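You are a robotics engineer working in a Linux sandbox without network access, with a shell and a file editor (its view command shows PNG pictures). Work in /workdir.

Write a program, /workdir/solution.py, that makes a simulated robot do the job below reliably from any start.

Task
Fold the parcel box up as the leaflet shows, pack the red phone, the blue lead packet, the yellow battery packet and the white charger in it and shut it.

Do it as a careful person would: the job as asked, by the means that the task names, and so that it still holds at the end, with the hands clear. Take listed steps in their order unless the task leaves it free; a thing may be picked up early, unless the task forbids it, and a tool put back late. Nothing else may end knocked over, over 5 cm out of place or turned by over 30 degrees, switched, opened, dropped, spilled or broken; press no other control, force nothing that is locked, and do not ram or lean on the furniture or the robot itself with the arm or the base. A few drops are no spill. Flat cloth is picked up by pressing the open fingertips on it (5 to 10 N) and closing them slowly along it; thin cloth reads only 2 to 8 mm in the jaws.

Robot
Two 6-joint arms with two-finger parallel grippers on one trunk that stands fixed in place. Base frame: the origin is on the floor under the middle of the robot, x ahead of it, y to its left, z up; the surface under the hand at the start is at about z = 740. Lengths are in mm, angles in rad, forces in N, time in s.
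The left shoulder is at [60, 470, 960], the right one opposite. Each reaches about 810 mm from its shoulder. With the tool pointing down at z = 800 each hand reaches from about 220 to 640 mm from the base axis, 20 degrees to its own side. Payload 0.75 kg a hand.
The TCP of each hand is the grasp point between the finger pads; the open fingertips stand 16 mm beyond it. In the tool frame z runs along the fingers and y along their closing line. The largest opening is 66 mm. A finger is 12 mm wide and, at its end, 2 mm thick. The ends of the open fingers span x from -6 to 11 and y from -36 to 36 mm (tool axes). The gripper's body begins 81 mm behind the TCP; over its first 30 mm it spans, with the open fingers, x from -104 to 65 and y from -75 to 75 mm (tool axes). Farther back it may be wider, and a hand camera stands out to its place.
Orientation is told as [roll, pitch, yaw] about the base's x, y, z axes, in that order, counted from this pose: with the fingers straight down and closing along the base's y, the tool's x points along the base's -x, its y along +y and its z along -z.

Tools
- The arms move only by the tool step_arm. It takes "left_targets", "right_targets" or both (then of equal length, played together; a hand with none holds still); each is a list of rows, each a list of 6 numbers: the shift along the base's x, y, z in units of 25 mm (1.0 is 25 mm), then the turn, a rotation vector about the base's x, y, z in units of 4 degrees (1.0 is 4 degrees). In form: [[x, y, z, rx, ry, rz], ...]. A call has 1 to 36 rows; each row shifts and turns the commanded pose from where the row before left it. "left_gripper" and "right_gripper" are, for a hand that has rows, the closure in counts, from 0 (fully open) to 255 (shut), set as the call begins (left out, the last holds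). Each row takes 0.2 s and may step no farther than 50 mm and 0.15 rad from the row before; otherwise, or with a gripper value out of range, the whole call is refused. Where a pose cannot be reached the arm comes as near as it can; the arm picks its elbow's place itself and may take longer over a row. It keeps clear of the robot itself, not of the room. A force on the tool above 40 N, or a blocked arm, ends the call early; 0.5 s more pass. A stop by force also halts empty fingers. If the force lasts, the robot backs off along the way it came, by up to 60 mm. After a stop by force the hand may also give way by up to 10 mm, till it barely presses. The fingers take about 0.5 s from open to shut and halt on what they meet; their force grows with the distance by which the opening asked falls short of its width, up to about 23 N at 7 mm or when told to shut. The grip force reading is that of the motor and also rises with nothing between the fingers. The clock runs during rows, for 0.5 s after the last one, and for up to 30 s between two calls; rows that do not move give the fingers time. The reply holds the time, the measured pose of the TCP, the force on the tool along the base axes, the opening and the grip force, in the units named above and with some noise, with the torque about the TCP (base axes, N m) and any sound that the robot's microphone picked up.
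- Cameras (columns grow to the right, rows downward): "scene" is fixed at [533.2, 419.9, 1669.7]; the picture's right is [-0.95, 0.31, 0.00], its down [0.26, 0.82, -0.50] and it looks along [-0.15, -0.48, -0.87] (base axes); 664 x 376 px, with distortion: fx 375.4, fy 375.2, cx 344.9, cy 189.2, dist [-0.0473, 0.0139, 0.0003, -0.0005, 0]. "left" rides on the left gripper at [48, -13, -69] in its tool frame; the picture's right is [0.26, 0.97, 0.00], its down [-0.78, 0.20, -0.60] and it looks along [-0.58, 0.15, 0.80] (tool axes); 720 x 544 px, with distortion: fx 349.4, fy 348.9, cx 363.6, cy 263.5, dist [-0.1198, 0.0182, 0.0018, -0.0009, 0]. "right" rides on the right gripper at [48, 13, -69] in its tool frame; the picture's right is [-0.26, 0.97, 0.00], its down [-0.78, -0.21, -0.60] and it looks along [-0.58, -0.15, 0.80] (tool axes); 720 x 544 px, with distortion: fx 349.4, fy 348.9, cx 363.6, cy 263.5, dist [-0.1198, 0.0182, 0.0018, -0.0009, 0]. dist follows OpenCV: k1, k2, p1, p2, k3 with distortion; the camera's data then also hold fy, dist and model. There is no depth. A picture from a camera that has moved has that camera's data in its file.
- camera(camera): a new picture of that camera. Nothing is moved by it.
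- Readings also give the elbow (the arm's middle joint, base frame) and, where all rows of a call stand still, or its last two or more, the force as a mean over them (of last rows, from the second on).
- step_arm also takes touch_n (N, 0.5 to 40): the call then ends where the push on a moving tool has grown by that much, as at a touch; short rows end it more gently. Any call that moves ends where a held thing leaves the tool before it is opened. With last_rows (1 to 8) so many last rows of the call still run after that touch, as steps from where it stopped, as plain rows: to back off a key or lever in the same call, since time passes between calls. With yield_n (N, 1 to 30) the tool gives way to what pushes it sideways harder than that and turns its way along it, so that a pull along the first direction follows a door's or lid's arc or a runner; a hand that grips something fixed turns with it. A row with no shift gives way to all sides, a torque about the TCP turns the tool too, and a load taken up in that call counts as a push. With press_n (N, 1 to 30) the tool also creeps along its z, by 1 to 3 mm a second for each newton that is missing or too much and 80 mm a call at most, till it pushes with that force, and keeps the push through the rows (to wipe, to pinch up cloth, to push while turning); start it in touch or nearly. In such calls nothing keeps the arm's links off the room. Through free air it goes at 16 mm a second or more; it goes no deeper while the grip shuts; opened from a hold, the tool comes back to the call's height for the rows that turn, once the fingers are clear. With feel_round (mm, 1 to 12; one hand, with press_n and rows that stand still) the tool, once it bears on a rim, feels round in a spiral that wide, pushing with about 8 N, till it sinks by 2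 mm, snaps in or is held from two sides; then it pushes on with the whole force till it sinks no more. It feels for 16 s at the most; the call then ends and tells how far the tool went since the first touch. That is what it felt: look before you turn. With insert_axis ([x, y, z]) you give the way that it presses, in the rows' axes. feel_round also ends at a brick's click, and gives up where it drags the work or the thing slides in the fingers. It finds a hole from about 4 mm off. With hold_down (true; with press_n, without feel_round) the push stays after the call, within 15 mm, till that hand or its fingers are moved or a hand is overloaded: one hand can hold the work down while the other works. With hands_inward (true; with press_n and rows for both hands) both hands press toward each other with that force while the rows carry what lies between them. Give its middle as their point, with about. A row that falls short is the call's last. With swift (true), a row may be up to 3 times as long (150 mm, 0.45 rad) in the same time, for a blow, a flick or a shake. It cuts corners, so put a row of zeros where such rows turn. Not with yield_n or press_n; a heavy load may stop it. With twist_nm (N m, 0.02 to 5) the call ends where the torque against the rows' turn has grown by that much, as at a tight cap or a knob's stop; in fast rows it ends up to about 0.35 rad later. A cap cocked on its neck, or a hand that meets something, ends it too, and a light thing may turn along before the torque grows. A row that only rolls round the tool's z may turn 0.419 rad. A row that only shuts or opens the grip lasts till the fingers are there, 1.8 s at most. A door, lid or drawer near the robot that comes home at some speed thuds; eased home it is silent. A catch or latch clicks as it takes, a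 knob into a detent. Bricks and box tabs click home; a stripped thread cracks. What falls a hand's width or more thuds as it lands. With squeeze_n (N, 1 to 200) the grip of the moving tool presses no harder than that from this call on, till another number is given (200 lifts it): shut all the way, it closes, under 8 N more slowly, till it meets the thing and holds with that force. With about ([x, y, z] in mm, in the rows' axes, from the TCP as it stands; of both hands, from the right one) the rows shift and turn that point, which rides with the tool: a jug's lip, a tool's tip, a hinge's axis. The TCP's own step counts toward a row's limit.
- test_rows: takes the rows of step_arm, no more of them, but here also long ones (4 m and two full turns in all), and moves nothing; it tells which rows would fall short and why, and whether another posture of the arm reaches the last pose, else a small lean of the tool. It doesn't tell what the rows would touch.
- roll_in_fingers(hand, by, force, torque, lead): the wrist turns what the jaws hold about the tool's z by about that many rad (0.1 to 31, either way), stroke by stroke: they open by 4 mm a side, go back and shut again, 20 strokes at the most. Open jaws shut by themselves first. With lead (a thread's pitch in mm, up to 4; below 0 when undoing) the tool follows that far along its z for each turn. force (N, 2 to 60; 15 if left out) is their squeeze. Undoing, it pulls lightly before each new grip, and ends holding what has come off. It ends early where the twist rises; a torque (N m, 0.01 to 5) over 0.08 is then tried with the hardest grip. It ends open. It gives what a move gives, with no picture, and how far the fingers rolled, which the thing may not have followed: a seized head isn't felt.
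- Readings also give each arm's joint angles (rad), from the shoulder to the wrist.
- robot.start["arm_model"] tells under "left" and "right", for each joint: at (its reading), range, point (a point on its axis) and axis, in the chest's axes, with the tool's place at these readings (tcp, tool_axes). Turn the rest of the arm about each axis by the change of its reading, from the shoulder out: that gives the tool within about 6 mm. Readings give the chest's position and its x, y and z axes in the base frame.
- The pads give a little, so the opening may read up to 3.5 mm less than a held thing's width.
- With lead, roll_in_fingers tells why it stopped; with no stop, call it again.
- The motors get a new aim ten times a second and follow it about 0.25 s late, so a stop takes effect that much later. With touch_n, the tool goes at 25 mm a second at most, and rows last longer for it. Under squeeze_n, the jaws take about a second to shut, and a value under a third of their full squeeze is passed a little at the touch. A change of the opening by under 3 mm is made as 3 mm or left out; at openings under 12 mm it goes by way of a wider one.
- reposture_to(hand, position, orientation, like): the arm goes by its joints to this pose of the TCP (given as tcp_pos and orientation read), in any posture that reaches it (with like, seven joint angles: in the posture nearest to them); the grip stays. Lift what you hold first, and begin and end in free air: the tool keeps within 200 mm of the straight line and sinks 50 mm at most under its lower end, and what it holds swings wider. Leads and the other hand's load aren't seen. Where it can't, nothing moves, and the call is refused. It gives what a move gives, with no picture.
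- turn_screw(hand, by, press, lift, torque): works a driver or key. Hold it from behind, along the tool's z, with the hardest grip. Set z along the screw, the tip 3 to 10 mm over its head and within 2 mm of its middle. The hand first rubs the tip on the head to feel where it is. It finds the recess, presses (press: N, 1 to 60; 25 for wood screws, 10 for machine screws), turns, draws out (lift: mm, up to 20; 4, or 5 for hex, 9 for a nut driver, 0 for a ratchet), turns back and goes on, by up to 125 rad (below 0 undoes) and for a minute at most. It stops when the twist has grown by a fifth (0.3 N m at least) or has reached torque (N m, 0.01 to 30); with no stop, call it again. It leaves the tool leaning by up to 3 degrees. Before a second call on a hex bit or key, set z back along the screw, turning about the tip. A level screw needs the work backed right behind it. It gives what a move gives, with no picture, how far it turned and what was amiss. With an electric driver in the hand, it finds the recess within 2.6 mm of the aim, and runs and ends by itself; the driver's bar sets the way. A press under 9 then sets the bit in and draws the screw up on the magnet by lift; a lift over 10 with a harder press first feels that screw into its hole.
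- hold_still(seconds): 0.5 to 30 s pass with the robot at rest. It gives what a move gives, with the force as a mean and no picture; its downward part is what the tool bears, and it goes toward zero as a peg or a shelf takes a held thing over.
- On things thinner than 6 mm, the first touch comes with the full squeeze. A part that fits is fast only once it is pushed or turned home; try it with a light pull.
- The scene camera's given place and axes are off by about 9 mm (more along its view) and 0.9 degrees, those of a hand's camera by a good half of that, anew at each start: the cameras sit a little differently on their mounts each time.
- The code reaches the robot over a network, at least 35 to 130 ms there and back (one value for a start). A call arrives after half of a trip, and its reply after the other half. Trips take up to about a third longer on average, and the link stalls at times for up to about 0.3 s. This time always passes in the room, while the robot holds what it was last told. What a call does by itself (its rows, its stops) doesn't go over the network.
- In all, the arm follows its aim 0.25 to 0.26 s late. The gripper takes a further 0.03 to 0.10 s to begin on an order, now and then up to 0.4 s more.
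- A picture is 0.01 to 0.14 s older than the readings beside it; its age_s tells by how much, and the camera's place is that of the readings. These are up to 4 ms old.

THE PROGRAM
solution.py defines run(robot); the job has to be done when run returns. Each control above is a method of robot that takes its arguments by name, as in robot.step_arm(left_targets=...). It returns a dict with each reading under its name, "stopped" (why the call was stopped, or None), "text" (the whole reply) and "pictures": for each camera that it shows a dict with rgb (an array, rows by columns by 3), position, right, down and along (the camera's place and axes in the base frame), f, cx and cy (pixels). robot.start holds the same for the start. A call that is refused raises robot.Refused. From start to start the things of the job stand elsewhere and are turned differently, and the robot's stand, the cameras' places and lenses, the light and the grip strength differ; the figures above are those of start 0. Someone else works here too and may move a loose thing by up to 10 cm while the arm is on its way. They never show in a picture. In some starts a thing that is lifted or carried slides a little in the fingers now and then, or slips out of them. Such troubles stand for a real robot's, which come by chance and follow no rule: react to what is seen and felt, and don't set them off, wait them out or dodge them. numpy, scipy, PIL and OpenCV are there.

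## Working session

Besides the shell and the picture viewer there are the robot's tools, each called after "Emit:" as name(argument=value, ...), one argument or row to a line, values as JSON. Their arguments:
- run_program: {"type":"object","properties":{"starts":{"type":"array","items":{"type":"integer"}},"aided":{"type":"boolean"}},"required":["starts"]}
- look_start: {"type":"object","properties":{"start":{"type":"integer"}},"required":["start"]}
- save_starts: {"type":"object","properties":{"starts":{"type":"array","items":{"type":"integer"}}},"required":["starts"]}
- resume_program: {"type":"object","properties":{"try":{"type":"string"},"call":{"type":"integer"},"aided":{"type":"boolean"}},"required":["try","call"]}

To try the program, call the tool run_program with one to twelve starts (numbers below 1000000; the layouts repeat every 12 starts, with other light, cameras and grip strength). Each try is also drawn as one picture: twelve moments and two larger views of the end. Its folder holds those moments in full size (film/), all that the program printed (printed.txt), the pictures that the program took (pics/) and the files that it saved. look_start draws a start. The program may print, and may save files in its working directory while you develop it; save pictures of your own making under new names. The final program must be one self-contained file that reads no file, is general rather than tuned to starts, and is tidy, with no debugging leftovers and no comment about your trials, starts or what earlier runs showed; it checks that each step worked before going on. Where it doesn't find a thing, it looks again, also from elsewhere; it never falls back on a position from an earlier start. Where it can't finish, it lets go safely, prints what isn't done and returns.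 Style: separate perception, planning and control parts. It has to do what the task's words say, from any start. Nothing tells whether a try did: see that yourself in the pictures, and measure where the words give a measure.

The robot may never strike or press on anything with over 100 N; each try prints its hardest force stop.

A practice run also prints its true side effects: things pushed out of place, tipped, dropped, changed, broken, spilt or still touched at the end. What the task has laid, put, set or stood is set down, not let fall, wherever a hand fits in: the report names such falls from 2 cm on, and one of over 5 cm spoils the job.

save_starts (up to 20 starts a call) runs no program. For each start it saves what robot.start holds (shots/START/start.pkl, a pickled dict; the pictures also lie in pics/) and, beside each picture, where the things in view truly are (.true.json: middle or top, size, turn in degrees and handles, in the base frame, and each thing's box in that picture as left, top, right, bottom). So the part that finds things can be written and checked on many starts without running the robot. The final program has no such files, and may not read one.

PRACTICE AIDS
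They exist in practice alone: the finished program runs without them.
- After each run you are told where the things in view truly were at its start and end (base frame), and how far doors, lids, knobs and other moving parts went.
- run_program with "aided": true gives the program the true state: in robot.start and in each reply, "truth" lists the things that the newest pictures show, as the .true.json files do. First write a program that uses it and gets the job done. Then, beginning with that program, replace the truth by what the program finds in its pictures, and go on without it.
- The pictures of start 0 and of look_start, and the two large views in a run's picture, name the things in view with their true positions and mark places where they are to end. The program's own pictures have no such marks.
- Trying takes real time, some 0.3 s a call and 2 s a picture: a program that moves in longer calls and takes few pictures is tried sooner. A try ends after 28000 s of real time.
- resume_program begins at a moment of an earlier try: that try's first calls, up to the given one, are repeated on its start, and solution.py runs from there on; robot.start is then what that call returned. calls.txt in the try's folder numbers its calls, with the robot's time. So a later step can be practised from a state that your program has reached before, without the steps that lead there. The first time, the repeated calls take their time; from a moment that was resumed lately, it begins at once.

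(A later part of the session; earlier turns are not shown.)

```bash
cd /workdir; cat src/c_moves.py
```

```text
# ======================================================================================
# Planning: what the hands do at each fold
#
# A script is a generator of the actions below, told in the box frame. It reads the hinge angles from a dict that
# is kept up to date while it runs, so the same script can be rehearsed and then performed.
# ======================================================================================

Aim = namedtuple("Aim", "p R force torque")
# Goes to an aim through free air and looks at the box from there.
Approach = namedtuple("Approach", "side aim grip")
# Follows the aims at pace (mm a row) and stays for wait (s). A free move ends out of touch.
Move = namedtuple("Move", "side aims grip squeeze pace wait free", defaults=(None, None, 8, 0, False))
# Presses harder till the hand is at the aim, and stays there.
Push = namedtuple("Push", "side aim wait")
# Presses a panel onto the table with both fingertips and stays so.
Hold = namedtuple("Hold", "side panel x y azimuth lean spin width force", defaults=(0, OPEN, 22))
# Takes a hand out of the way.
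Leave = namedtuple("Leave", "side")
# Tells for some hinges the lowest, likeliest and highest angle that they may have now.
Expect = namedtuple("Expect", "ranges")
# Looks, from elsewhere if need be, till these hinges' angles are known.
Look = namedtuple("Look", "side hinges", defaults=((),))

MIDDLE = (TIP_MIDDLE, 0, 0)
SHUT = 0.0
SKIN = CARD / 2


def aim_at(p, R, point=MIDDLE, force=(0, 0, 0)):
    """The aim that puts a point of the tip frame at p, pushing there with the force."""
    lever = R @ point
    return Aim(np.asarray(p, float) - lever, R, np.asarray(force, float), np.cross(lever, force))


def carried(frame, aim):
    return Aim(*compose(frame, aim), frame.R @ aim.force, frame.R @ aim.torque)


def raised(aim, height):
    return Aim(aim.p + height * UP, aim.R, np.zeros(3), np.zeros(3))


def tool(azimuth, lean=0, spin=0):
    """The fingers lean toward the azimuth, their closing line level; with no spin the camera looks that way too."""
    return yaw(azimuth) @ pitch(-lean) @ yaw(spin) @ DOWN


def along(radius, angle, behind=0.0):
    """The point (u, z) that far along a panel raised by the angle, and behind it on its outer side."""
    c, s = cos_sin(angle)
    return np.array([radius * c + behind * s, radius * s - behind * c])


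class Plane:
    """Aims in the upright plane across a hinge: u runs outward from the hinge, z up from it.

    The fingers close along u. Roll tips the wrist inward; pad tells how far outward from between the fingers
    the meant point lies; flip turns the hand half round."""

    def __init__(self, side, hinge, azimuth, flip):
        self.side, self.azimuth, self.flip = side, azimuth, flip
        self.origin, self.outward = np.r_[hinge, SKIN], np.r_[cos_sin(azimuth), 0]

    def aim(self, point, roll, pad, push=(0, 0)):
        R = yaw(self.azimuth) @ pitch(-roll) @ tool(90 * self.flip)
        return aim_at(self.origin + point[0] * self.outward + point[1] * UP, R, (TIP_MIDDLE, -self.flip * pad, 0),
                      push[0] * self.outward + push[1] * UP)


def landing(angles, hold):
    """Brings a hand down for a hold; a raised lid is taken down with it."""
    R = tool(hold.azimuth, hold.lean, hold.spin)
    corner = (TIP_MIDDLE if not hold.lean else TIP_BACK if hold.spin else TIP_FRONT, 0, 0)
    lifted = [name for name in ("back wall", "lid") if hold.panel in carried_by(name)]

    def at(share, gap=0.0, force=0.0):
        pose = panel_poses({name: share * angles[name] for name in lifted})[hold.panel]
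        return aim_at(place(pose, [(hold.x, hold.y, CARD + gap)])[0], R, corner, (0, 0, -force))

    yield Approach(hold.side, raised(at(1, 8), 55), hold.width)
    yield Move(hold.side, [at(1, 8)], pace=12, free=True)
    if sum(angles[name] for name in lifted) > 3:
        yield Move(hold.side, [at(share) for share in (1, 0.8, 0.6, 0.4, 0.2, 0.05)], pace=10)
    yield Move(hold.side, [at(0), at(0, 0, hold.force)], pace=4)
    yield Expect({name: (0, 0, 0) for name in lifted})


def pinch_up(angles, hinge, plane, length, inset, roll=32):
    """Starts a crease: one fingertip presses just inside it, the other squeezes the panel's edge and lifts it."""
    side, span = plane.side, length + inset - 2

    def at(roll, width, force=0, rise=0, pull=0):
        return plane.aim((-inset - 1, SKIN + rise), roll, -width / 2 - 1, (-pull, -force))

    if angles[hinge] < 7:
        yield Approach(side, at(-2, OPEN, rise=45), OPEN)
    for _ in range(3):
        if angles[hinge] >= 7:
            return
        yield Move(side, [at(-2, OPEN, rise=8)], pace=12, free=True)
        yield Move(side, [at(-2, OPEN), at(-2, OPEN, 20)], pace=3)
        yield Move(side, [at(-2, span + 2, 22, pull=4)], span - 18, 18, wait=0.8)
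        yield Move(side, [at(0.6 * roll, span - 1, 22, pull=4), at(roll, span - 3, 22, pull=4)], wait=2)
        yield Move(side, [at(0.7 * roll, span, 8), at(0.4 * roll, span, 4)], squeeze=6)
        yield Move(side, [at(0.2 * roll, OPEN, rise=3), at(-2, OPEN, rise=8), at(-2, OPEN, rise=45)], OPEN, free=True)
        yield Expect({hinge: (-2, 14, 36)})
        yield Look(side, [hinge])
    if angles[hinge] < 7:
        raise Trouble(f"the {hinge} does not come up")


def sweep_over(plane, length, start, end, radius, width=OPEN, roll=-2):
    """Takes a raised panel by its edge with the outer finger's pad, and over to the end angle."""
    def at(point):
        return plane.aim(point, roll, width / 2)

    edge = along(length, start)
    beside = np.array([edge[0] + 9, max(edge[1] - 12, 1)])
    yield Approach(plane.side, at((beside[0], edge[1] + 32)), width)
    yield Move(plane.side, [at(beside + (0, 10))], pace=12, free=True)
    path = [beside]
    for angle in [*np.arange(start, end - 3, 10), end]:
        if angle <= 90:
            u, z = along(length - 7, angle)
            path.append((u, max(z - 1.5 * (length - 7 - radius), 1)))
        else:
            path.append(along(radius, angle, SKIN))
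    yield Move(plane.side, [at(point) for point in path], pace=9)


def overfold(angles, hinge, plane, length, upright, rest):
    """Folds a panel so far past the rest angle that it springs back to it."""
    radius, end = length - 12, min((rest + 1) / 0.6, 172)
    yield from sweep_over(plane, length, angles[hinge], end, radius)
    yield Push(plane.side, plane.aim(along(radius, end, SKIN), -2, OPEN / 2), 6)
    back = [along(radius, angle, 3) for angle in np.arange(end - 20, 105, -20)]
    back += [(-upright, radius), (-upright, length + 8), (15, length + 45)]
    yield Move(plane.side, [plane.aim(point, -2, OPEN / 2) for point in back], pace=14, free=True)
    yield Expect({hinge: (50, rest, 120)})


def fold_side(angles, sx, hold, flip):
    name, ears = side_name(sx), [ear_name(sx, sy) for sy in (1, -1)]
    plane = Plane(OTHER[hold.side], (sx * SIDE_X, -52 * np.sign(hold.y)), 90 - 90 * sx, flip)
    rest = 90.5 if angles[name] < 70 else 93
    yield hold
    yield from pinch_up(angles, name, plane, SIDE_LENGTH, 5.5)
    yield from overfold(angles, name, plane, SIDE_LENGTH, 8, rest)
    yield Expect({ear: (-50, -20, 6) for ear in ears})
    yield Look(plane.side, [name])


def fold_ear(angles, sx, sy, hold, lean):
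    """Swings an ear in with one finger, then pinches it against its side so that it comes to rest square."""
    side, name, R = OTHER[hold.side], ear_name(sx, sy), tool(-90 * sy, lean)

    def at(inward, forward, pad, height=15):
        point = (sx * (SIDE_X - inward), sy * (EAR_Y - forward), height)
        return aim_at(point, R, (TIP_BACK, sx * sy * pad, 0))

    def behind_ear(angle, gap=SKIN, height=15):
        reach, inward = along(42, angle, gap)
        return at(inward, -reach, OPEN / 2, height)

    yield hold
    yield Look(side, [name])
    if angles[name] < 50:
        yield Approach(side, behind_ear(angles[name], 14, 85), OPEN)
        yield Move(side, [behind_ear(angles[name], 14)], pace=12, free=True)
        yield Move(side, [behind_ear(angle) for angle in np.linspace(angles[name], 108, 9)], pace=10, wait=1.2)
        yield Move(side, [at(40, -66, OPEN / 2)], pace=12)
    else:
        yield Approach(side, at(30, -66, -OPEN / 2, 85), OPEN)
    yield Move(side, [at(30, forward, -OPEN / 2) for forward in (-66, 0, 30)], pace=12)
    yield Move(side, [at(10 - SKIN, 38, 0)], 20, wait=6)
    straighten = [at(inward, 45, OPEN / 2, height) for inward, height in ((-8, 45), (4, 45), (4, 45), (-4, 50), (-4, 100))]
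    yield Move(side, [at(20, 45, 0), *straighten], OPEN, pace=12, free=True)
    yield Expect({side_name(sx): (70, 89, 104), name: (-40, 89, 120)})
    yield Look(side, [side_name(sx), name])


def crease_inner_wall(angles, hold, flip):
    """Folds the inner wall flat onto the front wall, which breaks both creases of the wall's top."""
    side = OTHER[hold.side]
    yield hold
    yield from pinch_up(angles, "inner wall", Plane(side, (0, TOP_Y), -90, flip), TOP_Y - INNER_EDGE, 1, 25)
    plane = Plane(side, (0, INNER_Y), -90, flip)
    yield from sweep_over(plane, INNER_Y - INNER_EDGE, angles["wall top"] + angles["inner wall"], 85, 38)

    def at(angle, force=0):
        return plane.aim(along(34, angle) + (0, 2), -5, 11, (0, -force))

    yield Move(side, [at(85)], 22, wait=0.4)
    yield Move(side, [*map(at, range(105, 166, 15)), at(177, 4), at(177, 16)], pace=10, wait=5)
    yield Move(side, [*map(at, (170, 150, 120, 100)), plane.aim((-6, 100), -5, 11)], pace=14, free=True)
    yield Expect({"wall top": (8, 10, 12), "inner wall": (30, 89, 120)})
    yield Look(side, ["inner wall"])


def strip_point(wall, top, inner, radius, behind=0.0):
    """A point of the inner wall, seen from the front crease; the angles are counted from the table."""
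    return along(FRONT_Y - TOP_Y, wall) + along(TOP_Y - INNER_Y, top) + along(radius, inner, behind)


def raise_front_wall(angles, hold, flip):
    """Takes the upright inner wall by its faces and pulls the front wall up by it."""
    side = OTHER[hold.side]
    plane = Plane(side, (0, FRONT_Y), -90, flip)

    def at(wall, inner=90, force=0, rise=0):
        return plane.aim(strip_point(wall, wall + 8, inner, 35) + (0, rise), inner - 90, 0, along(force, wall + 90))

    yield hold
    wall, inner = angles["front wall"], angles["front wall"] + angles["wall top"] + angles["inner wall"]
    yield Approach(side, raised(at(wall, (inner + 90) / 2), 60), OPEN)
    yield Move(side, [at(wall, (inner + 90) / 2)], free=True)
    yield Move(side, [at(wall)], SHUT, wait=1.2)
    pulls = [(5, 90, 4), (15, 90, 7), (30, 90, 5), (45, 90, 4), (60, 90, 3), (75, 88, 3), (85, 86, 3)]
    yield Move(side, [at(*pull) for pull in pulls if pull[0] > wall], pace=6, wait=3)
    yield Move(side, [at(60), at(50)], pace=10)
    yield Move(side, [at(50), at(50), plane.aim((15, 85), 0, 0), plane.aim((15, 135), -5, 0)], OPEN, pace=15, free=True)
    yield Expect({"front wall": (0, 46, 76), "inner wall": (0, 32, 110)})
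    yield Look(side, ["front wall", "inner wall"])


def lock_front_wall(angles, hold, flip, sx, press_flip):
    """Rolls the inner wall over the ears, pinches the double wall, and presses its tabs home with the other hand."""
    side, helper = OTHER[hold.side], hold.side
    plane = Plane(side, (0, FRONT_Y), -90, flip)

    def on_inner_wall(wall, inner, gap=0):
        return plane.aim(along(56, wall) + along(40, inner, gap), -18, -OPEN / 2 - 2)

    def on_top(height, force=0):
        return Plane(helper, (sx * 88, FRONT_Y + 4.5), 90 + 90 * sx, press_flip).aim((0, 60 + height), 26, 0, (0, -force))

    yield hold
    wall, inner = angles["front wall"], angles["front wall"] + angles["wall top"] + angles["inner wall"]
    yield Approach(side, raised(on_inner_wall(wall, inner, 20), 45), OPEN)
    yield Move(side, [on_inner_wall(wall, inner, 20)], pace=15, free=True)
    turns = [(wall + 5, inner), (70, 110), (85, 140), (88, 165), (88, 185)]
    yield Move(side, [on_inner_wall(max(wall, pair[0]), pair[1]) for pair in turns if pair[1] >= inner])
    for width, height, roll in ((55, 37, -18), (45, 37, -18), (41, 28, -18), (35, 24, -14), (27, 22, -8), (18, 20, -3)):
        yield Move(side, [plane.aim((SKIN + max(width - 45, 0), height), roll, width / 2, (-5, -3))], width, wait=0.4)
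    yield Move(side, [plane.aim((SKIN, 20), 0, 5, (-2, 0))], SHUT, wait=1.4)
    pinch = plane.aim((-1, 22), 0, 4, (0, -8))
    yield Move(side, [pinch], wait=0.4)
    yield Expect({"front wall": (90, 90, 90), "wall top": (57, 57, 57), "inner wall": (122, 122, 122)})
    yield Approach(helper, on_top(25), SHUT)
    yield Move(helper, [on_top(8)], free=True)
    yield Move(helper, [on_top(0), on_top(-1, 10), on_top(-2, 20)], pace=4, wait=0.4)
    for squeeze in (14, 8):
        yield Move(side, [pinch], SHUT, squeeze, wait=0.6)
    yield Move(helper, [on_top(-3, 26)], pace=4, wait=0.4)
    yield Move(side, [plane.aim((-3.3, 22), 0, 0)], 30, wait=0.4)
    yield Move(helper, [on_top(-3), on_top(25)], pace=12, free=True)
    yield Leave(helper)
    yield Move(side, [plane.aim((-3.3, 115), 0, 0)], pace=15, free=True)
    yield Expect({"wall top": (84, 84, 84), "front wall": (30, 90, 94), "inner wall": (96, 96, 96)})
    yield Look(side, ["front wall"])


def lid_point(wall, lid, radius, behind=SKIN):
    """A point of the lid, seen from the back crease; lid is the angle of its own crease."""
    return along(LID_Y - BACK_Y, wall) + along(radius, wall + lid, behind)


def raise_back_wall(angles, hold, flip):
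    """Scoops the lid up by its flap till the back wall stands and the lid's crease is broken."""
    side = OTHER[hold.side]
    plane = Plane(side, (0, BACK_Y), 90, flip)
    yield hold
    if angles["back wall"] + angles["lid"] < 4:
        yield from pinch_up(angles, "flap", Plane(side, (0, FLAP_Y), 90, flip), FLAP_EDGE - FLAP_Y, 10)
    start = angles["back wall"] + 0.75 * angles["lid"]
    below = max(start - 5, 0)
    yield Approach(side, plane.aim(along(270, start) + (0, 40), -30, OPEN / 2), OPEN)
    yield Move(side, [plane.aim(along(269, below) + (0, rise), -42, OPEN / 2) for rise in (14, 3)], free=True)
    swing = [plane.aim(along(np.interp(angle, (0, 50), (242, 232)), angle) + (0, 2), np.interp(angle, (20, 70), (-42, -20)),
                       OPEN / 2) for angle in np.linspace(below, 90, 13)]
    yield Move(side, swing, pace=10)

    def at(lid):
        return plane.aim(lid_point(90, lid, 177, 0), -20 - 0.3 * lid, 17)

    yield Move(side, [at(0)], 34, wait=0.4)
    yield Move(side, [*map(at, range(8, 41, 8))], wait=3)
    back = [plane.aim(along(radius, angle), -20, 17) for radius, angle in ((232, 80), (232, 70), (300, 65))]
    yield Move(side, [at(20), at(0), *back], pace=14, free=True)
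    yield Expect({"back wall": (0, 42, 70), "lid": (0, 16, 36), "flap": (0, 19, 40)})
    yield Look(side, ["back wall", "lid"])


def fold_wing(angles, sx, hold, flip):
    name, plane = wing_name(sx), Plane(OTHER[hold.side], (sx * WING_X, 250), 90 - 90 * sx, flip)
    yield hold
    yield from pinch_up(angles, name, plane, WING_LENGTH, 11)
    yield from overfold(angles, name, plane, WING_LENGTH, 12, 101)
    yield Look(plane.side, [name])


def fold_flap(angles, hold, flip):
    side, length = OTHER[hold.side], FLAP_EDGE - FLAP_Y
    plane = Plane(side, (0, FLAP_Y), 90, flip)

    def at(point, force=0):
        return plane.aim(point, -25, 12, (-force, 0))

    def at_edge(angle, depth, force=0, gap=0):
        return at(along(length, angle) + (0.47 * depth + gap, -depth), force)

    yield hold
    yield from pinch_up(angles, "flap", plane, length, 10)
    start = angles["flap"]
    depth = min(9, along(length, start)[1] - 2)
    yield Approach(side, raised(at_edge(start, depth, gap=12), 50), 24)
    yield Move(side, [at_edge(start, depth, gap=12)], pace=12, free=True)
    rise = [at_edge(start, depth, 3), *(at_edge(angle, 9, 3) for angle in (22, 35, 50) if angle > start + 3)]
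    yield Move(side, rise + [at(along(37, angle, SKIN), 2) for angle in (65, 80, 95, 108)], pace=7, wait=4)
    yield Move(side, [at((8, 40)), at((22, 62)), at((40, 110))], pace=12, free=True)
    yield Expect({"flap": (10, 60, 90)})
    yield Look(side, ["flap"])


def flap_point(wall, lid, flap, radius, behind=SKIN):
    return lid_point(wall, lid, FLAP_Y - LID_Y, 0) + along(radius, wall + lid + flap, behind)


def lift_lid(angles, side, flip):
    """Takes the flat lid up by its flap; let go from above, it stays high enough for a finger to get under it."""
    plane = Plane(side, (0, BACK_Y), 90, flip)

    def at(wall, lid, flap, radius=32):
        return plane.aim(flap_point(wall, lid, flap, radius, 0), wall + lid + flap - 90, 0)

    now = np.array([angles["back wall"], angles["lid"], angles["flap"]])
    top = np.array([36, 15, now[2] - 8])
    yield Approach(side, at(*now, 85), 44)
    now = np.array([angles["back wall"], angles["lid"], angles["flap"]])
    yield Move(side, [at(*now, 60), at(*now)], free=True)
    yield Move(side, [at(*now)], SHUT, wait=1)
    yield Move(side, [at(*(now + share * (top - now))) for share in np.linspace(0.2, 1, 5)], wait=2)
    yield Move(side, [at(*top), at(*top), at(*top, 70), at(*top, 110)], OPEN, pace=12, free=True)
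    yield Expect({"back wall": (0, 18, 50), "lid": (0, 13, 36), "flap": (20, now[2], 90)})
    yield Look(side, ["back wall", "lid"])


def shut_lid(angles, side, flip, back_flip):
    """One hand brings the lid forward and backs the box; the other takes the lid's corner and tucks the flap in."""
    backer = OTHER[side]
    back, front = Plane(backer, (0, BACK_Y), 90, back_flip), Plane(side, (0, BACK_Y), 90, flip)

    def before_box(y, z):
        return aim_at((0, y, z), tool(90, 62), (TIP_BACK, 0, 0))

    def behind_lid(wall, lid, radius, roll, gap=SKIN):
        return back.aim(lid_point(wall, lid, radius, gap), roll, -OPEN / 2 - 2)

    def astride(lid, flap, on_lid, on_flap, rise=0):
        upper, lower = lid_point(90, lid, FLAP_Y - LID_Y - on_lid), flap_point(90, lid, flap, on_flap)
        span = upper - lower
        return front.aim((upper + lower) / 2 + (0, rise), np.degrees(np.arctan2(span[1], span[0])), 0), np.hypot(*span)

    def on_lid(lid, roll, width, force=0):
        return front.aim(lid_point(90, lid, 125), roll, width / 2, (0, -force))

    yield Approach(side, before_box(-135, 85), 30)
    yield Move(side, [before_box(-110, 42), before_box(-84, 40)], free=True)
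    wall, lid = angles["back wall"], angles["lid"]
    if wall + lid < 65:
        radius = np.interp(wall + lid, (20, 50), (135, 110))
        outside = back.aim(lid_point(wall, lid, radius, 12) + (75, 15), -62, -OPEN / 2 - 2)
        yield Approach(backer, outside, OPEN)
        yield Move(backer, [behind_lid(wall, lid, radius, -62, 12), behind_lid(wall, lid, radius, -62)], pace=10)
        yield Move(backer, [behind_lid(wall + share * (60 - wall), lid + share * (18 - lid), radius - 20 * share, -62)
                            for share in (0.33, 0.66, 1)], pace=10)
    else:
        yield Approach(backer, behind_lid(wall, lid, 70, -46, 40), OPEN)
        yield Move(backer, [behind_lid(wall, lid, 60, -46, 8)], pace=10)
    yield Move(backer, [behind_lid(*pose, -46) for pose in ((75, 22, 70), (90, 30, 50), (90, 45, 50), (90, 60, 50))], wait=1)
    yield Expect({"back wall": (90, 90, 90), "lid": (34, 52, 70), "flap": (20, angles["flap"], 90)})
    yield Move(side, [before_box(-135, 45), before_box(-165, 110)], pace=14, free=True)
    yield Look(side, ["lid", "flap"])
    yield Approach(side, astride(angles["lid"], angles["flap"], 32, 38, 40)[0], OPEN)
    lid, flap = angles["lid"], angles["flap"]
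    yield Move(side, [astride(lid, flap, 32, 38, 5)[0]], free=True)
    tuck = [((lid + 60) / 2, (flap + 74) / 2, 32, 37), (59, 80, 33, 36), (61, 95, 34, 35), (63, 110, 35, 33),
            (69, 110, 35, 31), (73, 107, 35, 29), (78, 101, 35, 24)]
    for stage in tuck:
        aim, width = astride(*stage)
        yield Move(side, [aim], width, pace=5, wait=0.2)
    yield Move(side, [on_lid(80, 8, 42)])
    yield Move(side, [on_lid(81, 8, OPEN)], OPEN, wait=0.4)
    yield Move(side, [on_lid(90, 5, OPEN), on_lid(90, 5, OPEN, 8)], pace=4, wait=4)
    yield Expect({"back wall": (90, 90, 90), "lid": (92, 92, 92), "flap": (87, 87, 87)})
    yield Move(backer, [behind_lid(70, 50, 80, -46, 20), behind_lid(50, 50, 120, -35, 40)], pace=10, free=True)
    yield Move(side, [on_lid(90, 5, OPEN), raised(on_lid(90, 5, OPEN), 110)], pace=12, free=True)
    yield Leave(backer)
    yield Expect({"back wall": (60, 89, 92), "lid": (30, 93, 100)})
    yield Look(side, ["back wall", "lid"])


# ---- things: these scripts are told in the frame of the place where the thing lies or is to lie ----

Grasp = namedtuple("Grasp", "side azimuth lean spin")
CARRY = 75.0


def grasp_aim(name, grasp, rise=0.0, force=0.0):
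    point = (0, 0, THINGS[name].size[2] / 2 - 2 + rise)
    return aim_at(point, tool(grasp.azimuth, grasp.lean, grasp.spin), force=(0, 0, -force))


def take_up(name, grasp):
    opening = min(THINGS[name].size[0] + 18, OPEN)
    yield Move(grasp.side, [grasp_aim(name, grasp, 30)], opening, pace=14, free=True)
    yield Move(grasp.side, [grasp_aim(name, grasp)], pace=6)
    yield Move(grasp.side, [grasp_aim(name, grasp)], SHUT, 200, wait=0.8)
    yield Move(grasp.side, [grasp_aim(name, grasp, CARRY)], pace=10)


def set_down(name, grasp):
    yield Move(grasp.side, [grasp_aim(name, grasp, CARRY), grasp_aim(name, grasp, 28)], pace=10)
    yield Move(grasp.side, [grasp_aim(name, grasp), grasp_aim(name, grasp, 0, 3)], pace=4)
    yield Move(grasp.side, [grasp_aim(name, grasp)], THINGS[name].size[0] + 4, wait=0.4)
    yield Move(grasp.side, [grasp_aim(name, grasp, 110)], pace=10, free=True)
```

```bash
cd /workdir; cat src/c_plans.py src/d_control.py dev/lib.py
```

```text
# ======================================================================================
# Planning: where the box has to lie for a fold, which hands do it, and how they get there
# ======================================================================================

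WORLD = Pose(np.zeros(3), np.eye(3))
FOREARM = block((-25, -25, 0), (25, 25, 300), 25)
SPOTS = np.array(list(itertools.product(range(260, 561, 15), range(-280, 221, 20), range(100, 261, 10))), float)
EASE = 22.0

Step = namedtuple("Step", "name done options")
Rehearsal = namedtuple("Rehearsal", "script postures shapes gap angles")


def gap(first, second):
    """About the least distance between two lists of (solid, pose) bodies; below zero where they overlap."""
    least = np.inf
    for bodies, others in ((first, second), (second, first)):
        points = np.concatenate([place(pose, solid.probes) for solid, pose in bodies])
        least = min(least, *(solid.distance((points - pose.p) @ pose.R).min() for solid, pose in others))
    return least


def corners_of(bodies):
    return np.concatenate([place(pose, solid.corners) for solid, pose in bodies])


def box_shape(angles, frame=WORLD):
    return [(PANELS[name].solid, pose) for name, pose in panel_poses(angles, frame).items()]


def panel_grid(solid):
    low, high = solid.corners.min(0), solid.corners.max(0)
    axes = [np.linspace(low[k], high[k], int((high[k] - low[k]) / 34) + 2) for k in (0, 1)]
    points = np.array(list(itertools.product(*axes, [SKIN])))
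    return np.concatenate([points[solid.distance(points) < 0.1], solid.corners[solid.corners[:, 2] > 0]])


PANEL_GRIDS = {name: panel_grid(part.solid) for name, part in PANELS.items()}


def box_points(angles):
    return np.concatenate([place(pose, PANEL_GRIDS[name]) for name, pose in panel_poses(angles).items()])


def unfolded(script, angles):
    """A script's actions with each hold spelt out."""
    for action in script:
        if isinstance(action, Hold):
            yield from landing(angles, action)
        else:
            yield action


def rehearse(script, angles):
    """Runs through a script in the mind: the hands' postures, the box's shapes, and how near the hands come."""
    angles, postures, now, least = dict(angles), [], {}, np.inf
    widths, shapes = dict.fromkeys(SIDES, OPEN), [box_points(angles)]
    for action in unfolded(script(angles), angles):
        if isinstance(action, Expect):
            angles.update({name: span[1] for name, span in action.ranges.items()})
            shapes.append(box_points(angles))
        elif isinstance(action, Leave):
            now.pop(action.side, None)
        elif not isinstance(action, Look):
            side = action.side
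            if getattr(action, "grip", None) is not None and not getattr(action, "squeeze", None):
                widths[side] = action.grip
            for aim in action.aims if isinstance(action, Move) else [action.aim]:
                now[side] = hand_bodies(aim, widths[side])
                if not any(other == side and np.abs(aim.p - old.p).max() < 12 and np.abs(aim.R - old.R).max() < 0.15
                           and (old.force[2] < -5) == (aim.force[2] < -5) for other, old, _ in postures):
                    postures.append((side, aim, widths[side]))
                    if len(now) == 2:
                        least = min(least, gap(*now.values()))
    shape = np.concatenate(shapes)
    return Rehearsal(script, postures, shape[np.unique((shape / 15).round(), axis=0, return_index=True)[1]], least, angles)


def joint_ease(q):
    """How far, as a length at the hand, the joints are from their limits and from a stretched arm."""
    stretch = 606 * (1 - np.cos((q[..., 2] - 0.196) / 2)) - 7
    limits = 150 * (np.minimum(q - JOINT_LOW - [0, 0, 0, 0, 0.1, 0], JOINT_HIGH - q).min(-1) - 0.04)
    return np.nan_to_num(np.minimum(stretch, limits), nan=-99)


class Planner:
    """Judges work at many spots at once. Ease is the least room left anywhere, in mm: work needs more than zero."""

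    def __init__(self, belief):
        self.belief, self.table = belief, belief.table

    def frames(self, spots):
        return on_table(spots, self.belief.x[HEIGHT])

    def room(self, points):
        """The least distance of each set of points from the robot's deck and from what stands round the table."""
        deck = np.maximum(points[..., 0] - DECK.corners[:, 0].max(), np.abs(points[..., 2] - 801) - 32)
        return np.minimum(deck - 4, self.table.clearance(points) - 12).min(-1)

    def thing_map(self):
        """For each cell of the table, as bits, the things that lie on it or close by."""
        bits = np.zeros(self.table.SHAPE, np.uint8)
        for name, body in zip(self.belief.things, self.belief.thing_bodies()):
            bits[grow(self.table.under([body]), 2)] |= 1 << list(THINGS).index(name)
        return bits

    def things_met(self, bits, points):
        low = points[..., 2] < self.belief.x[HEIGHT] + 36
        return np.bitwise_or.reduce(self.table.at(bits, points) * low, -1)

    def judge_hand(self, side, aim, width, frames, bits):
        tips = compose(frames, aim)
        ease = joint_ease(joints_for(side, tips, self.belief.calibration(side)))
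        met, fit = np.zeros(len(ease), np.uint8), ease > -20
        points = place(Pose(frames.p[fit], frames.R[fit]), corners_of(hand_bodies(aim, width)))
        ease[fit], met[fit] = np.minimum(ease[fit], self.room(points)), self.things_met(bits, points)
        if aim.force[2] < -5:
            ease = np.minimum(ease, self.table.at(self.table.inset, tips.p) - 15)
        return ease, met

    def judge_box(self, shape, frames, bits):
        points = place(frames, shape)
        support = self.table.at(self.table.inset, place(frames, PANELS["base"].solid.corners)).min(-1) + 45
        return np.minimum(self.room(points), support), self.things_met(bits, points)

    def judge(self, postures, shape, spots, bits):
        """The ease at each spot, and the things in the way there."""
        ease, met = np.full(len(spots), EASE), np.zeros(len(spots), np.uint8)
        for posture in [*postures, None][:len(postures) + (shape is not None)]:
            live = ease > -20
            frames = self.frames(spots[live])
            part, more = self.judge_hand(*posture, frames, bits) if posture else self.judge_box(shape, frames, bits)
            ease[live], met[live] = np.minimum(ease[live], part), met[live] | more
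        return ease, met

    def judge_options(self, rehearsals, spots, bits):
        """For each spot the best of a step's options: its number, its ease and the things in its way."""
        ease, met = zip(*(self.judge(option.postures, option.shapes, spots, bits) for option in rehearsals))
        ease = np.minimum(ease, np.array([option.gap for option in rehearsals])[:, None] + 4)
        best = (ease - 6 * np.bitwise_count(met)).argmax(0)
        return best, ease[best, np.arange(len(spots))], np.array(met)[best, np.arange(len(spots))]

    def rehearse_step(self, step, angles):
        rehearsals = sorted((rehearse(script, angles) for script in step.options), key=lambda option: -min(option.gap, 25))
        return [option for option in rehearsals if option.gap > min(6, rehearsals[0].gap - 3)]

    def work_spot(self, steps, content=6.0):
        """Where the box is to lie for these steps (None: where it is), the first one's script, and the things in the way."""
        angles, rehearsed, bits = self.belief.angles(), [], self.thing_map()
        for step in steps:
            rehearsed.append(self.rehearse_step(step, angles))
            angles = rehearsed[-1][0].angles
        here = self.belief.spot
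        options, ease, met = zip(*(self.judge_options(rehearsals, here[None], bits) for rehearsals in rehearsed))
        stay = None, rehearsed[0][options[0][0]].script, met[0][0]
        if min(ease)[0] >= content and not met[0][0]:
            return stay
        spots = np.concatenate([here[None], SPOTS])
        least, blocked = np.full(len(spots), EASE), np.zeros(len(spots), np.uint8)
        for count, rehearsals in enumerate(rehearsed):
            _, ease, met = self.judge_options(rehearsals, spots, bits)
            ease = np.minimum(ease, least)
            if count and ease.max() < 5:
                break
            keep = ease > min(0, ease.max() - 1)
            keep[0] = True
            spots, least, blocked = spots[keep], ease[keep], (blocked | met)[keep]
        way = np.hypot(*(spots - here)[:, :2].T) + 2 * np.abs(wrap(spots[:, 2] - here[2]))
        best = (least - 3 * np.bitwise_count(blocked) - 0.015 * way - 3 * (way > 0)).argmax()
        if least[best] < 0:
            raise Trouble(f"there is no place on the table at which both hands can {steps[0].name}")
        return stay if best == 0 else (spots[best], None, blocked[best])

    def drag(self, goal, holds):
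        """A hold for dragging the box toward the goal: the hold, the spots on the way, and the things in it."""
        start, bits, angles = self.belief.spot, self.thing_map(), self.belief.angles()
        change = np.r_[(goal - start)[:2], wrap(goal[2] - start[2])]
        share = np.linspace(0, 1, int(np.abs(change * [1, 1, 3]).max() / 12) + 3)[:, None]
        best = None
        for early in (0, 1, -1):
            way = start + change * (share + early * share * (1 - share) * [1, 1, -1])
            for hold in holds:
                def script(angles, hold=hold):
                    yield hold

                option = rehearse(script, angles)
                side, aim, width = option.postures[-1]
                standing = [body for body in box_shape(option.angles) if corners_of([body])[:, 2].max() > 12]
                if standing and gap(hand_bodies(aim, width), standing) < 5:
                    continue
                first = self.judge(option.postures, None, way[:1], bits)[0][0]
                ease, met = self.judge(option.postures[-1:], None, way, bits)
                room, touched = self.judge_box(box_points(option.angles), self.frames(way), bits)
                ease = np.minimum.accumulate(np.minimum(np.minimum(ease, first), room - min(room[0] - 4, 0)))
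                count = (ease > 1).sum()
                if count > 2:
                    met = np.bitwise_or.reduce((met | touched & ~touched[0])[:count])
                    merit = 60 * count / len(way) + min(ease[count - 1], 15) - 8 * np.bitwise_count(met) - abs(early) - hold.lean / 15
                    if best is None or merit > best[0]:
                        best = merit, hold, way[:count], met
        if best is None:
            raise Trouble("no hand can drag the box")
        return best[1:]

    def grasps(self, name, spot):
        """The ways to take a thing at a spot, with their ease, the best first."""
        others = [body for other, body in zip(self.belief.things, self.belief.thing_bodies()) if other != name]
        frames, found = self.frames(np.array([spot])), []
        for grasp in itertools.starmap(Grasp, itertools.product(SIDES, (90, -90), (0, 8, 15, 22, 30), (0, 180))):
            aims = [grasp_aim(name, grasp, rise) for rise in (0, CARRY)]
            width = min(THINGS[name].size[0] + 18, OPEN)
            ease = self.judge([(grasp.side, aim, width) for aim in aims], None, np.array([spot]), self.thing_map())[0][0]
            if ease > 0:
                hand = hand_bodies(carried(Pose(frames.p[0], frames.R[0]), aims[0]), width)
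                ease = min(ease, gap(hand, others + self.belief.box_bodies()) + 6)
            if ease > 0:
                found.append((grasp, ease))
        return sorted(found, key=lambda item: -item[1])

    def free_spot(self, name, grasp, avoid):
        """A place on the table for a thing, clear of the other things and of the points to avoid."""
        taken = ~self.table.bare | (self.thing_map() & ~np.uint8(1 << list(THINGS).index(name)) > 0)
        taken[tuple(self.table.index(avoid).T)] = True
        room = ndimage.distance_transform_edt(~grow(taken, 3)) * self.table.CELL
        here = self.belief.things[name]
        spots = np.array(list(itertools.product(range(240, 700, 20), range(-500, 501, 20), range(0, 360, 30))), float)
        spots = spots[self.table.at(room, spots) > THINGS[name].size[0] / 2 + 10]
        free = self.table.at(room, place(self.frames(spots), THING_SOLIDS[name].probes)).min(-1)
        postures = [(grasp.side, grasp_aim(name, grasp, rise), OPEN) for rise in (0, 110)]
        ease = np.minimum(self.judge(postures, None, spots, self.thing_map())[0], free - 5)
        best = (ease - 0.02 * np.hypot(*(spots - here)[:, :2].T) - 0.01 * np.abs(wrap(spots[:, 2] - here[2]))).argmax()
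        if ease[best] <= 0:
            raise Trouble(f"there is no free place for the {name}")
        return spots[best]

    def arm_bodies(self, side, q, width):
        tip, places, _ = arm_chain(side, q, self.belief.calibration(side))
        z = (places[4] - places[2]) / np.linalg.norm(places[4] - places[2])
        x = np.cross(UP, z) / np.linalg.norm(np.cross(UP, z))
        return hand_bodies(tip, width) + [(FOREARM, Pose(places[2], np.c_[x, np.cross(z, x), z]))]

    def clearances(self, side, q, width, other, load=None):
        """How clear an arm is of the other one, of the box and the things, of the table and of the room."""
        bodies = self.arm_bodies(side, q, width)
        if load:
            bodies.append((load[0], compose(bodies[-2][1], load[1])))
        points = np.concatenate([place(pose, solid.probes) for solid, pose in bodies])
        return np.array([gap(bodies, other), gap(bodies, self.belief.box_bodies() + self.belief.thing_bodies()),
                         points[:, 2].min() - self.belief.x[HEIGHT], self.room(points)])

    def route(self, side, start, goal, width, other, load=None):
        """Joint postures that lead from start to goal through free air; load is a held (solid, pose in the tip frame)."""
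        calibration = self.belief.calibration(side)

        def above(q, height):
            tip = tip_pose(side, q, calibration)
            home = np.r_[(SHOULDER[side] - tip.p)[:2], 0]
            lifted = [joints_for(side, Pose(tip.p + height * UP + pull * home, tip.R), calibration) for pull in (0, 0.08, 0.16)]
            return next(([q] for q in lifted if joint_ease(q) > -5), [])

        def clear(q):
            return self.clearances(side, q, width, other, load)

        wanted = np.minimum(np.minimum(clear(start), clear(goal)) - 2, (25, 18, 25, 10))
        ways = [[], *([*above(start, a), *above(goal, b)] for a, b in ((50, 50), (120, 120), (190, 190))),
                *([*above(start, a), PARK, *above(goal, b)] for a, b in ((60, 60), (130, 130), (200, 200), (20, 130), (130, 20)))]
        best = -np.inf, None
        for way in ways:
            postures, lack = [], np.inf
            for a, b in itertools.pairwise([start, *way, goal]):
                tips = tip_pose(side, a), tip_pose(side, b)
                count = int(max(np.abs(b - a).max() / 0.1, np.linalg.norm(tips[1].p - tips[0].p) / 26,
                                np.linalg.norm(turn_vector(tips[1].R @ tips[0].R.T)) / 0.095)) + 1
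                postures += [a + (b - a) * (k + 1) / count for k in range(count)]
            for q in postures[:-1]:
                lack = min(lack, (clear(q) - wanted).min())
                if lack < min(best[0], 0):
                    break
            if lack >= 0:
                return postures
            best = max(best, (lack, postures), key=lambda result: result[0])
        if best[0] < -12:
            raise Trouble(f"the {side} hand finds no free way")
        return best[1]

    def viewpoints(self, side, target, width, other):
        """Postures from which a hand's camera sees the target between its fingers."""
        for azimuth, lean, height in itertools.product(range(0, 360, 45), (0, 20), (170, 240)):
            R = tool(azimuth, lean)
            q = joints_for(side, Pose(target - R @ (-25 - 0.25 * height, 0, height), R), self.belief.calibration(side))
            if joint_ease(q) > 3 and self.clearances(side, q, width, other).min() > 25:
                yield q


# A posture, the same for both arms, that is high and close to the arm's own shoulder.
PARK = np.array([0.3, -0.55, 1.85, 0.0, 1.45, 0.0])


# ======================================================================================
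# Control
# ======================================================================================

class Stopped(Trouble):
    """The robot ended a move early."""


def weight_torques(side, q):
    """What the arm's own weight asks of each joint, in N m."""
    tip, places, axes = arm_chain(side, q)
    centres = [*(places[1:5] + places[2:6]) / 2, tip.p + tip.R @ [-10, 0, -121]]
    torques = np.zeros(6)
    for last, (centre, mass) in enumerate(zip(centres, (0.8, 0.35, 0.4, 0.15, 0.65)), 2):
        torques[:last] += (axes * np.cross(centre - places, -9.81e-3 * mass * UP)).sum(1)[:last]
    return torques


def tcp_pose(side, q):
    tip = tip_pose(side, q)
    return Pose(tip.p - TIP_AHEAD * tip.R[:, 2], tip.R)


def joints_at_tcp(side, tcp, near):
    """The joint angles at a pose of the TCP; those given as near where the pose doesn't settle them."""
    q = joints_for(side, Pose(tcp.p + TIP_AHEAD * tcp.R[:, 2], tcp.R))
    return q if np.abs(q - near).max() < 0.3 else near


class Arm:
    """Turns wanted joint angles and tool forces into rows, making up for sag, friction and the joints' give.

    A Kalman filter learns the joints' friction and how far the robot's commanded pose is from the one kept here."""

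    SAG = np.array([0, 3.3, 1.45, 12, 13, 0]) * 1e-3
    GIVE = 1 / np.array([130, 250, 400, 80, 80, 10.0])
    FRICTION = np.array([2.7, 20.5, 7.5, 3, 4.5, 3.5]) * 1e-3
    SCATTER = np.array([1.3, 3, 4, 3, 3.5, 3.5]) * 1e-3

    def __init__(self, side, reply):
        self.side = side
        self.read(reply)
        self.slip = np.zeros(6)
        self.x = np.r_[np.zeros(6), self.FRICTION]
        self.P = np.diag(np.r_[np.zeros(6), 0.25 * self.FRICTION] ** 2)
        self.restart()

    def read(self, reply):
        coarse = np.delete(reply[self.side + "_joint angles"], 2)
        R = Rotation.from_euler("xyz", reply[self.side + "_orientation"]).as_matrix() @ DOWN
        fine = joints_at_tcp(self.side, Pose(np.array(reply[self.side + "_tcp_pos"]), R), coarse)
        self.q = fine if np.abs(fine - coarse).max() < 0.01 else coarse
        self.width = reply[self.side + "_gripper_width"]
        self.grip_force = reply[self.side + "_grasp_force"]

    def restart(self):
        """Takes the robot's command to lie where the arm stands."""
        self.command = tcp_pose(self.side, self.q - self.SAG * weight_torques(self.side, self.q))
        self.goal, self.loaded, self.wrench = self.q.copy(), self.q.copy(), np.zeros(6)
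        self.x[:6], self.P[:6], self.P[:, :6] = 0, 0, 0
        self.P[:6, :6] = np.diag([5.0] * 3 + [0.015] * 3) ** 2

    def row(self, goal, wrench):
        q = goal + self.GIVE * (jacobian(self.side, goal).T @ wrench) * 1e-3
        self.slip = np.clip(self.slip + (q - self.loaded) / 0.003, -1, 1)
        self.goal, self.loaded, self.wrench = goal, q, wrench
        wanted = tcp_pose(self.side, q - self.SAG * weight_torques(self.side, q) + self.x[6:] * self.slip)
        shift = wanted.p - self.x[:3] - self.command.p
        spin = turn_vector(wanted.R @ turn(-self.x[3:6]) @ self.command.R.T)
        share = 1 / max(np.linalg.norm(shift) / 49, np.linalg.norm(spin) / 0.147, 1)
        self.command = Pose(self.command.p + share * shift, turn(share * spin) @ self.command.R)
        return (share * np.r_[shift / 25, np.degrees(spin) / 4]).tolist()

    def learn(self):
        """Learns from where the arm came to rest in free air."""
        command = Pose(self.command.p + self.x[:3], self.command.R @ turn(self.x[3:6]))
        told = joints_at_tcp(self.side, command, self.q)
        miss = self.q - (told + self.SAG * weight_torques(self.side, self.q) - self.x[6:] * self.slip)
        if told is self.q or np.abs(miss).max() > 0.06:
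            return
        inverse = np.linalg.pinv(jacobian(self.side, told))
        H = np.c_[inverse[:, :3], inverse[:, 3:] @ command.R, -np.diag(self.slip)]
        noise = np.diag(self.SCATTER ** 2 + (self.x[6:] * (1 - np.abs(self.slip))) ** 2)
        gain = self.P @ H.T @ np.linalg.inv(H @ self.P @ H.T + noise)
        self.x = self.x + gain @ miss
        self.P = self.P - gain @ H @ self.P
import glob,pickle,sys,time
for f in sorted(glob.glob('/workdir/src/*.py')): exec(compile(open(f).read(),f,'exec'))
np.set_printoptions(precision=1,suppress=True,linewidth=200)
def qstart(r,h):
    p=np.array(r[h+'_tcp_pos']); R=Rotation.from_euler('xyz',r[h+'_orientation']).as_matrix()@DOWN
    return joints_for(h,Pose(p+16*R[:,2],R))
def startview(st,h):
    pic=st['pictures'][h]; return View(h,pic,{s:qstart(st,s) for s in SIDES},{s:st[s+'_gripper_width'] for s in SIDES},grey_balance(pic['rgb']))
def img(v):
    t=np.exp(v.light); r=t*(1/3-v.green/3+v.warm/2); b=t*(1/3-v.green/3-v.warm/2); g=t*(1/3+2*v.green/3)
    im=np.clip(np.dstack([b,g,r]),0,255); im=255*(im/255)**.75; im[v.hidden]*=[1,.6,.6]; return im.astype('u1')
def draw(b,v,x=None,k=.6,tag=''):
    x=b.x if x is None else x; im=cv2.resize(img(v),None,fx=k,fy=k,interpolation=cv2.INTER_AREA); e,s=b.support(v,x)
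    for uv,t,q in zip(e.uv,e.on_table,s): cv2.circle(im,tuple((uv*k*4).astype(int)),5,((0,255,0) if t else (255,255,0)) if q>.4 else (0,0,255),-1,cv2.LINE_AA,2)
    im=im[::-1,::-1].copy(); cv2.putText(im,tag,(3,14),0,.45,(0,255,255),1,cv2.LINE_AA); return im
def sheet(ims,cols,path='/workdir/w/a.png'):
    ims=list(ims)
    while len(ims)%cols: ims.append(0*ims[0])
    cv2.imwrite(path,np.vstack([np.hstack(ims[i:i+cols]) for i in range(0,len(ims),cols)]))
def views_of(run,s,name='survey.pkl'):
    D=pickle.load(open(f'/workdir/runs/{run}_start{s}/{name}','rb')); G={}; V=[]
    for e in D:
        G[e['c']]=grey_balance(e['pic']['rgb'],G.get(e['c'])); V.append(View(e['c'],e['pic'],e['q'],e['width'],G[e['c']]))
    return D,V
def truth0(s):
    import json
    T={}
    for f in glob.glob(f'/workdir/shots/{s}/pics/*.true.json'):
        for t in json.load(open(f))['things']: T[t['name']]=t
    return T
def scene(s):
    b=Belief(); b.x,b.P,b.things,t=pickle.load(open(f'/workdir/w/scene{s}.pkl','rb')); vars(b.table).update(t); return b
def mapimg(b,tag='',extra=()):
    t=b.table; im=np.zeros(t.SHAPE+(3,),'u1'); im[t.headroom<0]=(0,0,120); im[t.bare]=150; im[t.under(b.box_bodies())]=(90,150,200); im[t.under(b.thing_bodies())]=(255,80,0); im[(195-50)//5]=(0,255,0)
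    for bodies,c in extra: m=t.under(bodies); im[m&~shrink(m,1)]=c
    im=cv2.resize(im[::-1,::-1],None,fx=1.5,fy=1.5,interpolation=cv2.INTER_NEAREST); cv2.putText(im,tag,(3,14),0,.45,(0,255,255),1,cv2.LINE_AA); return im
```

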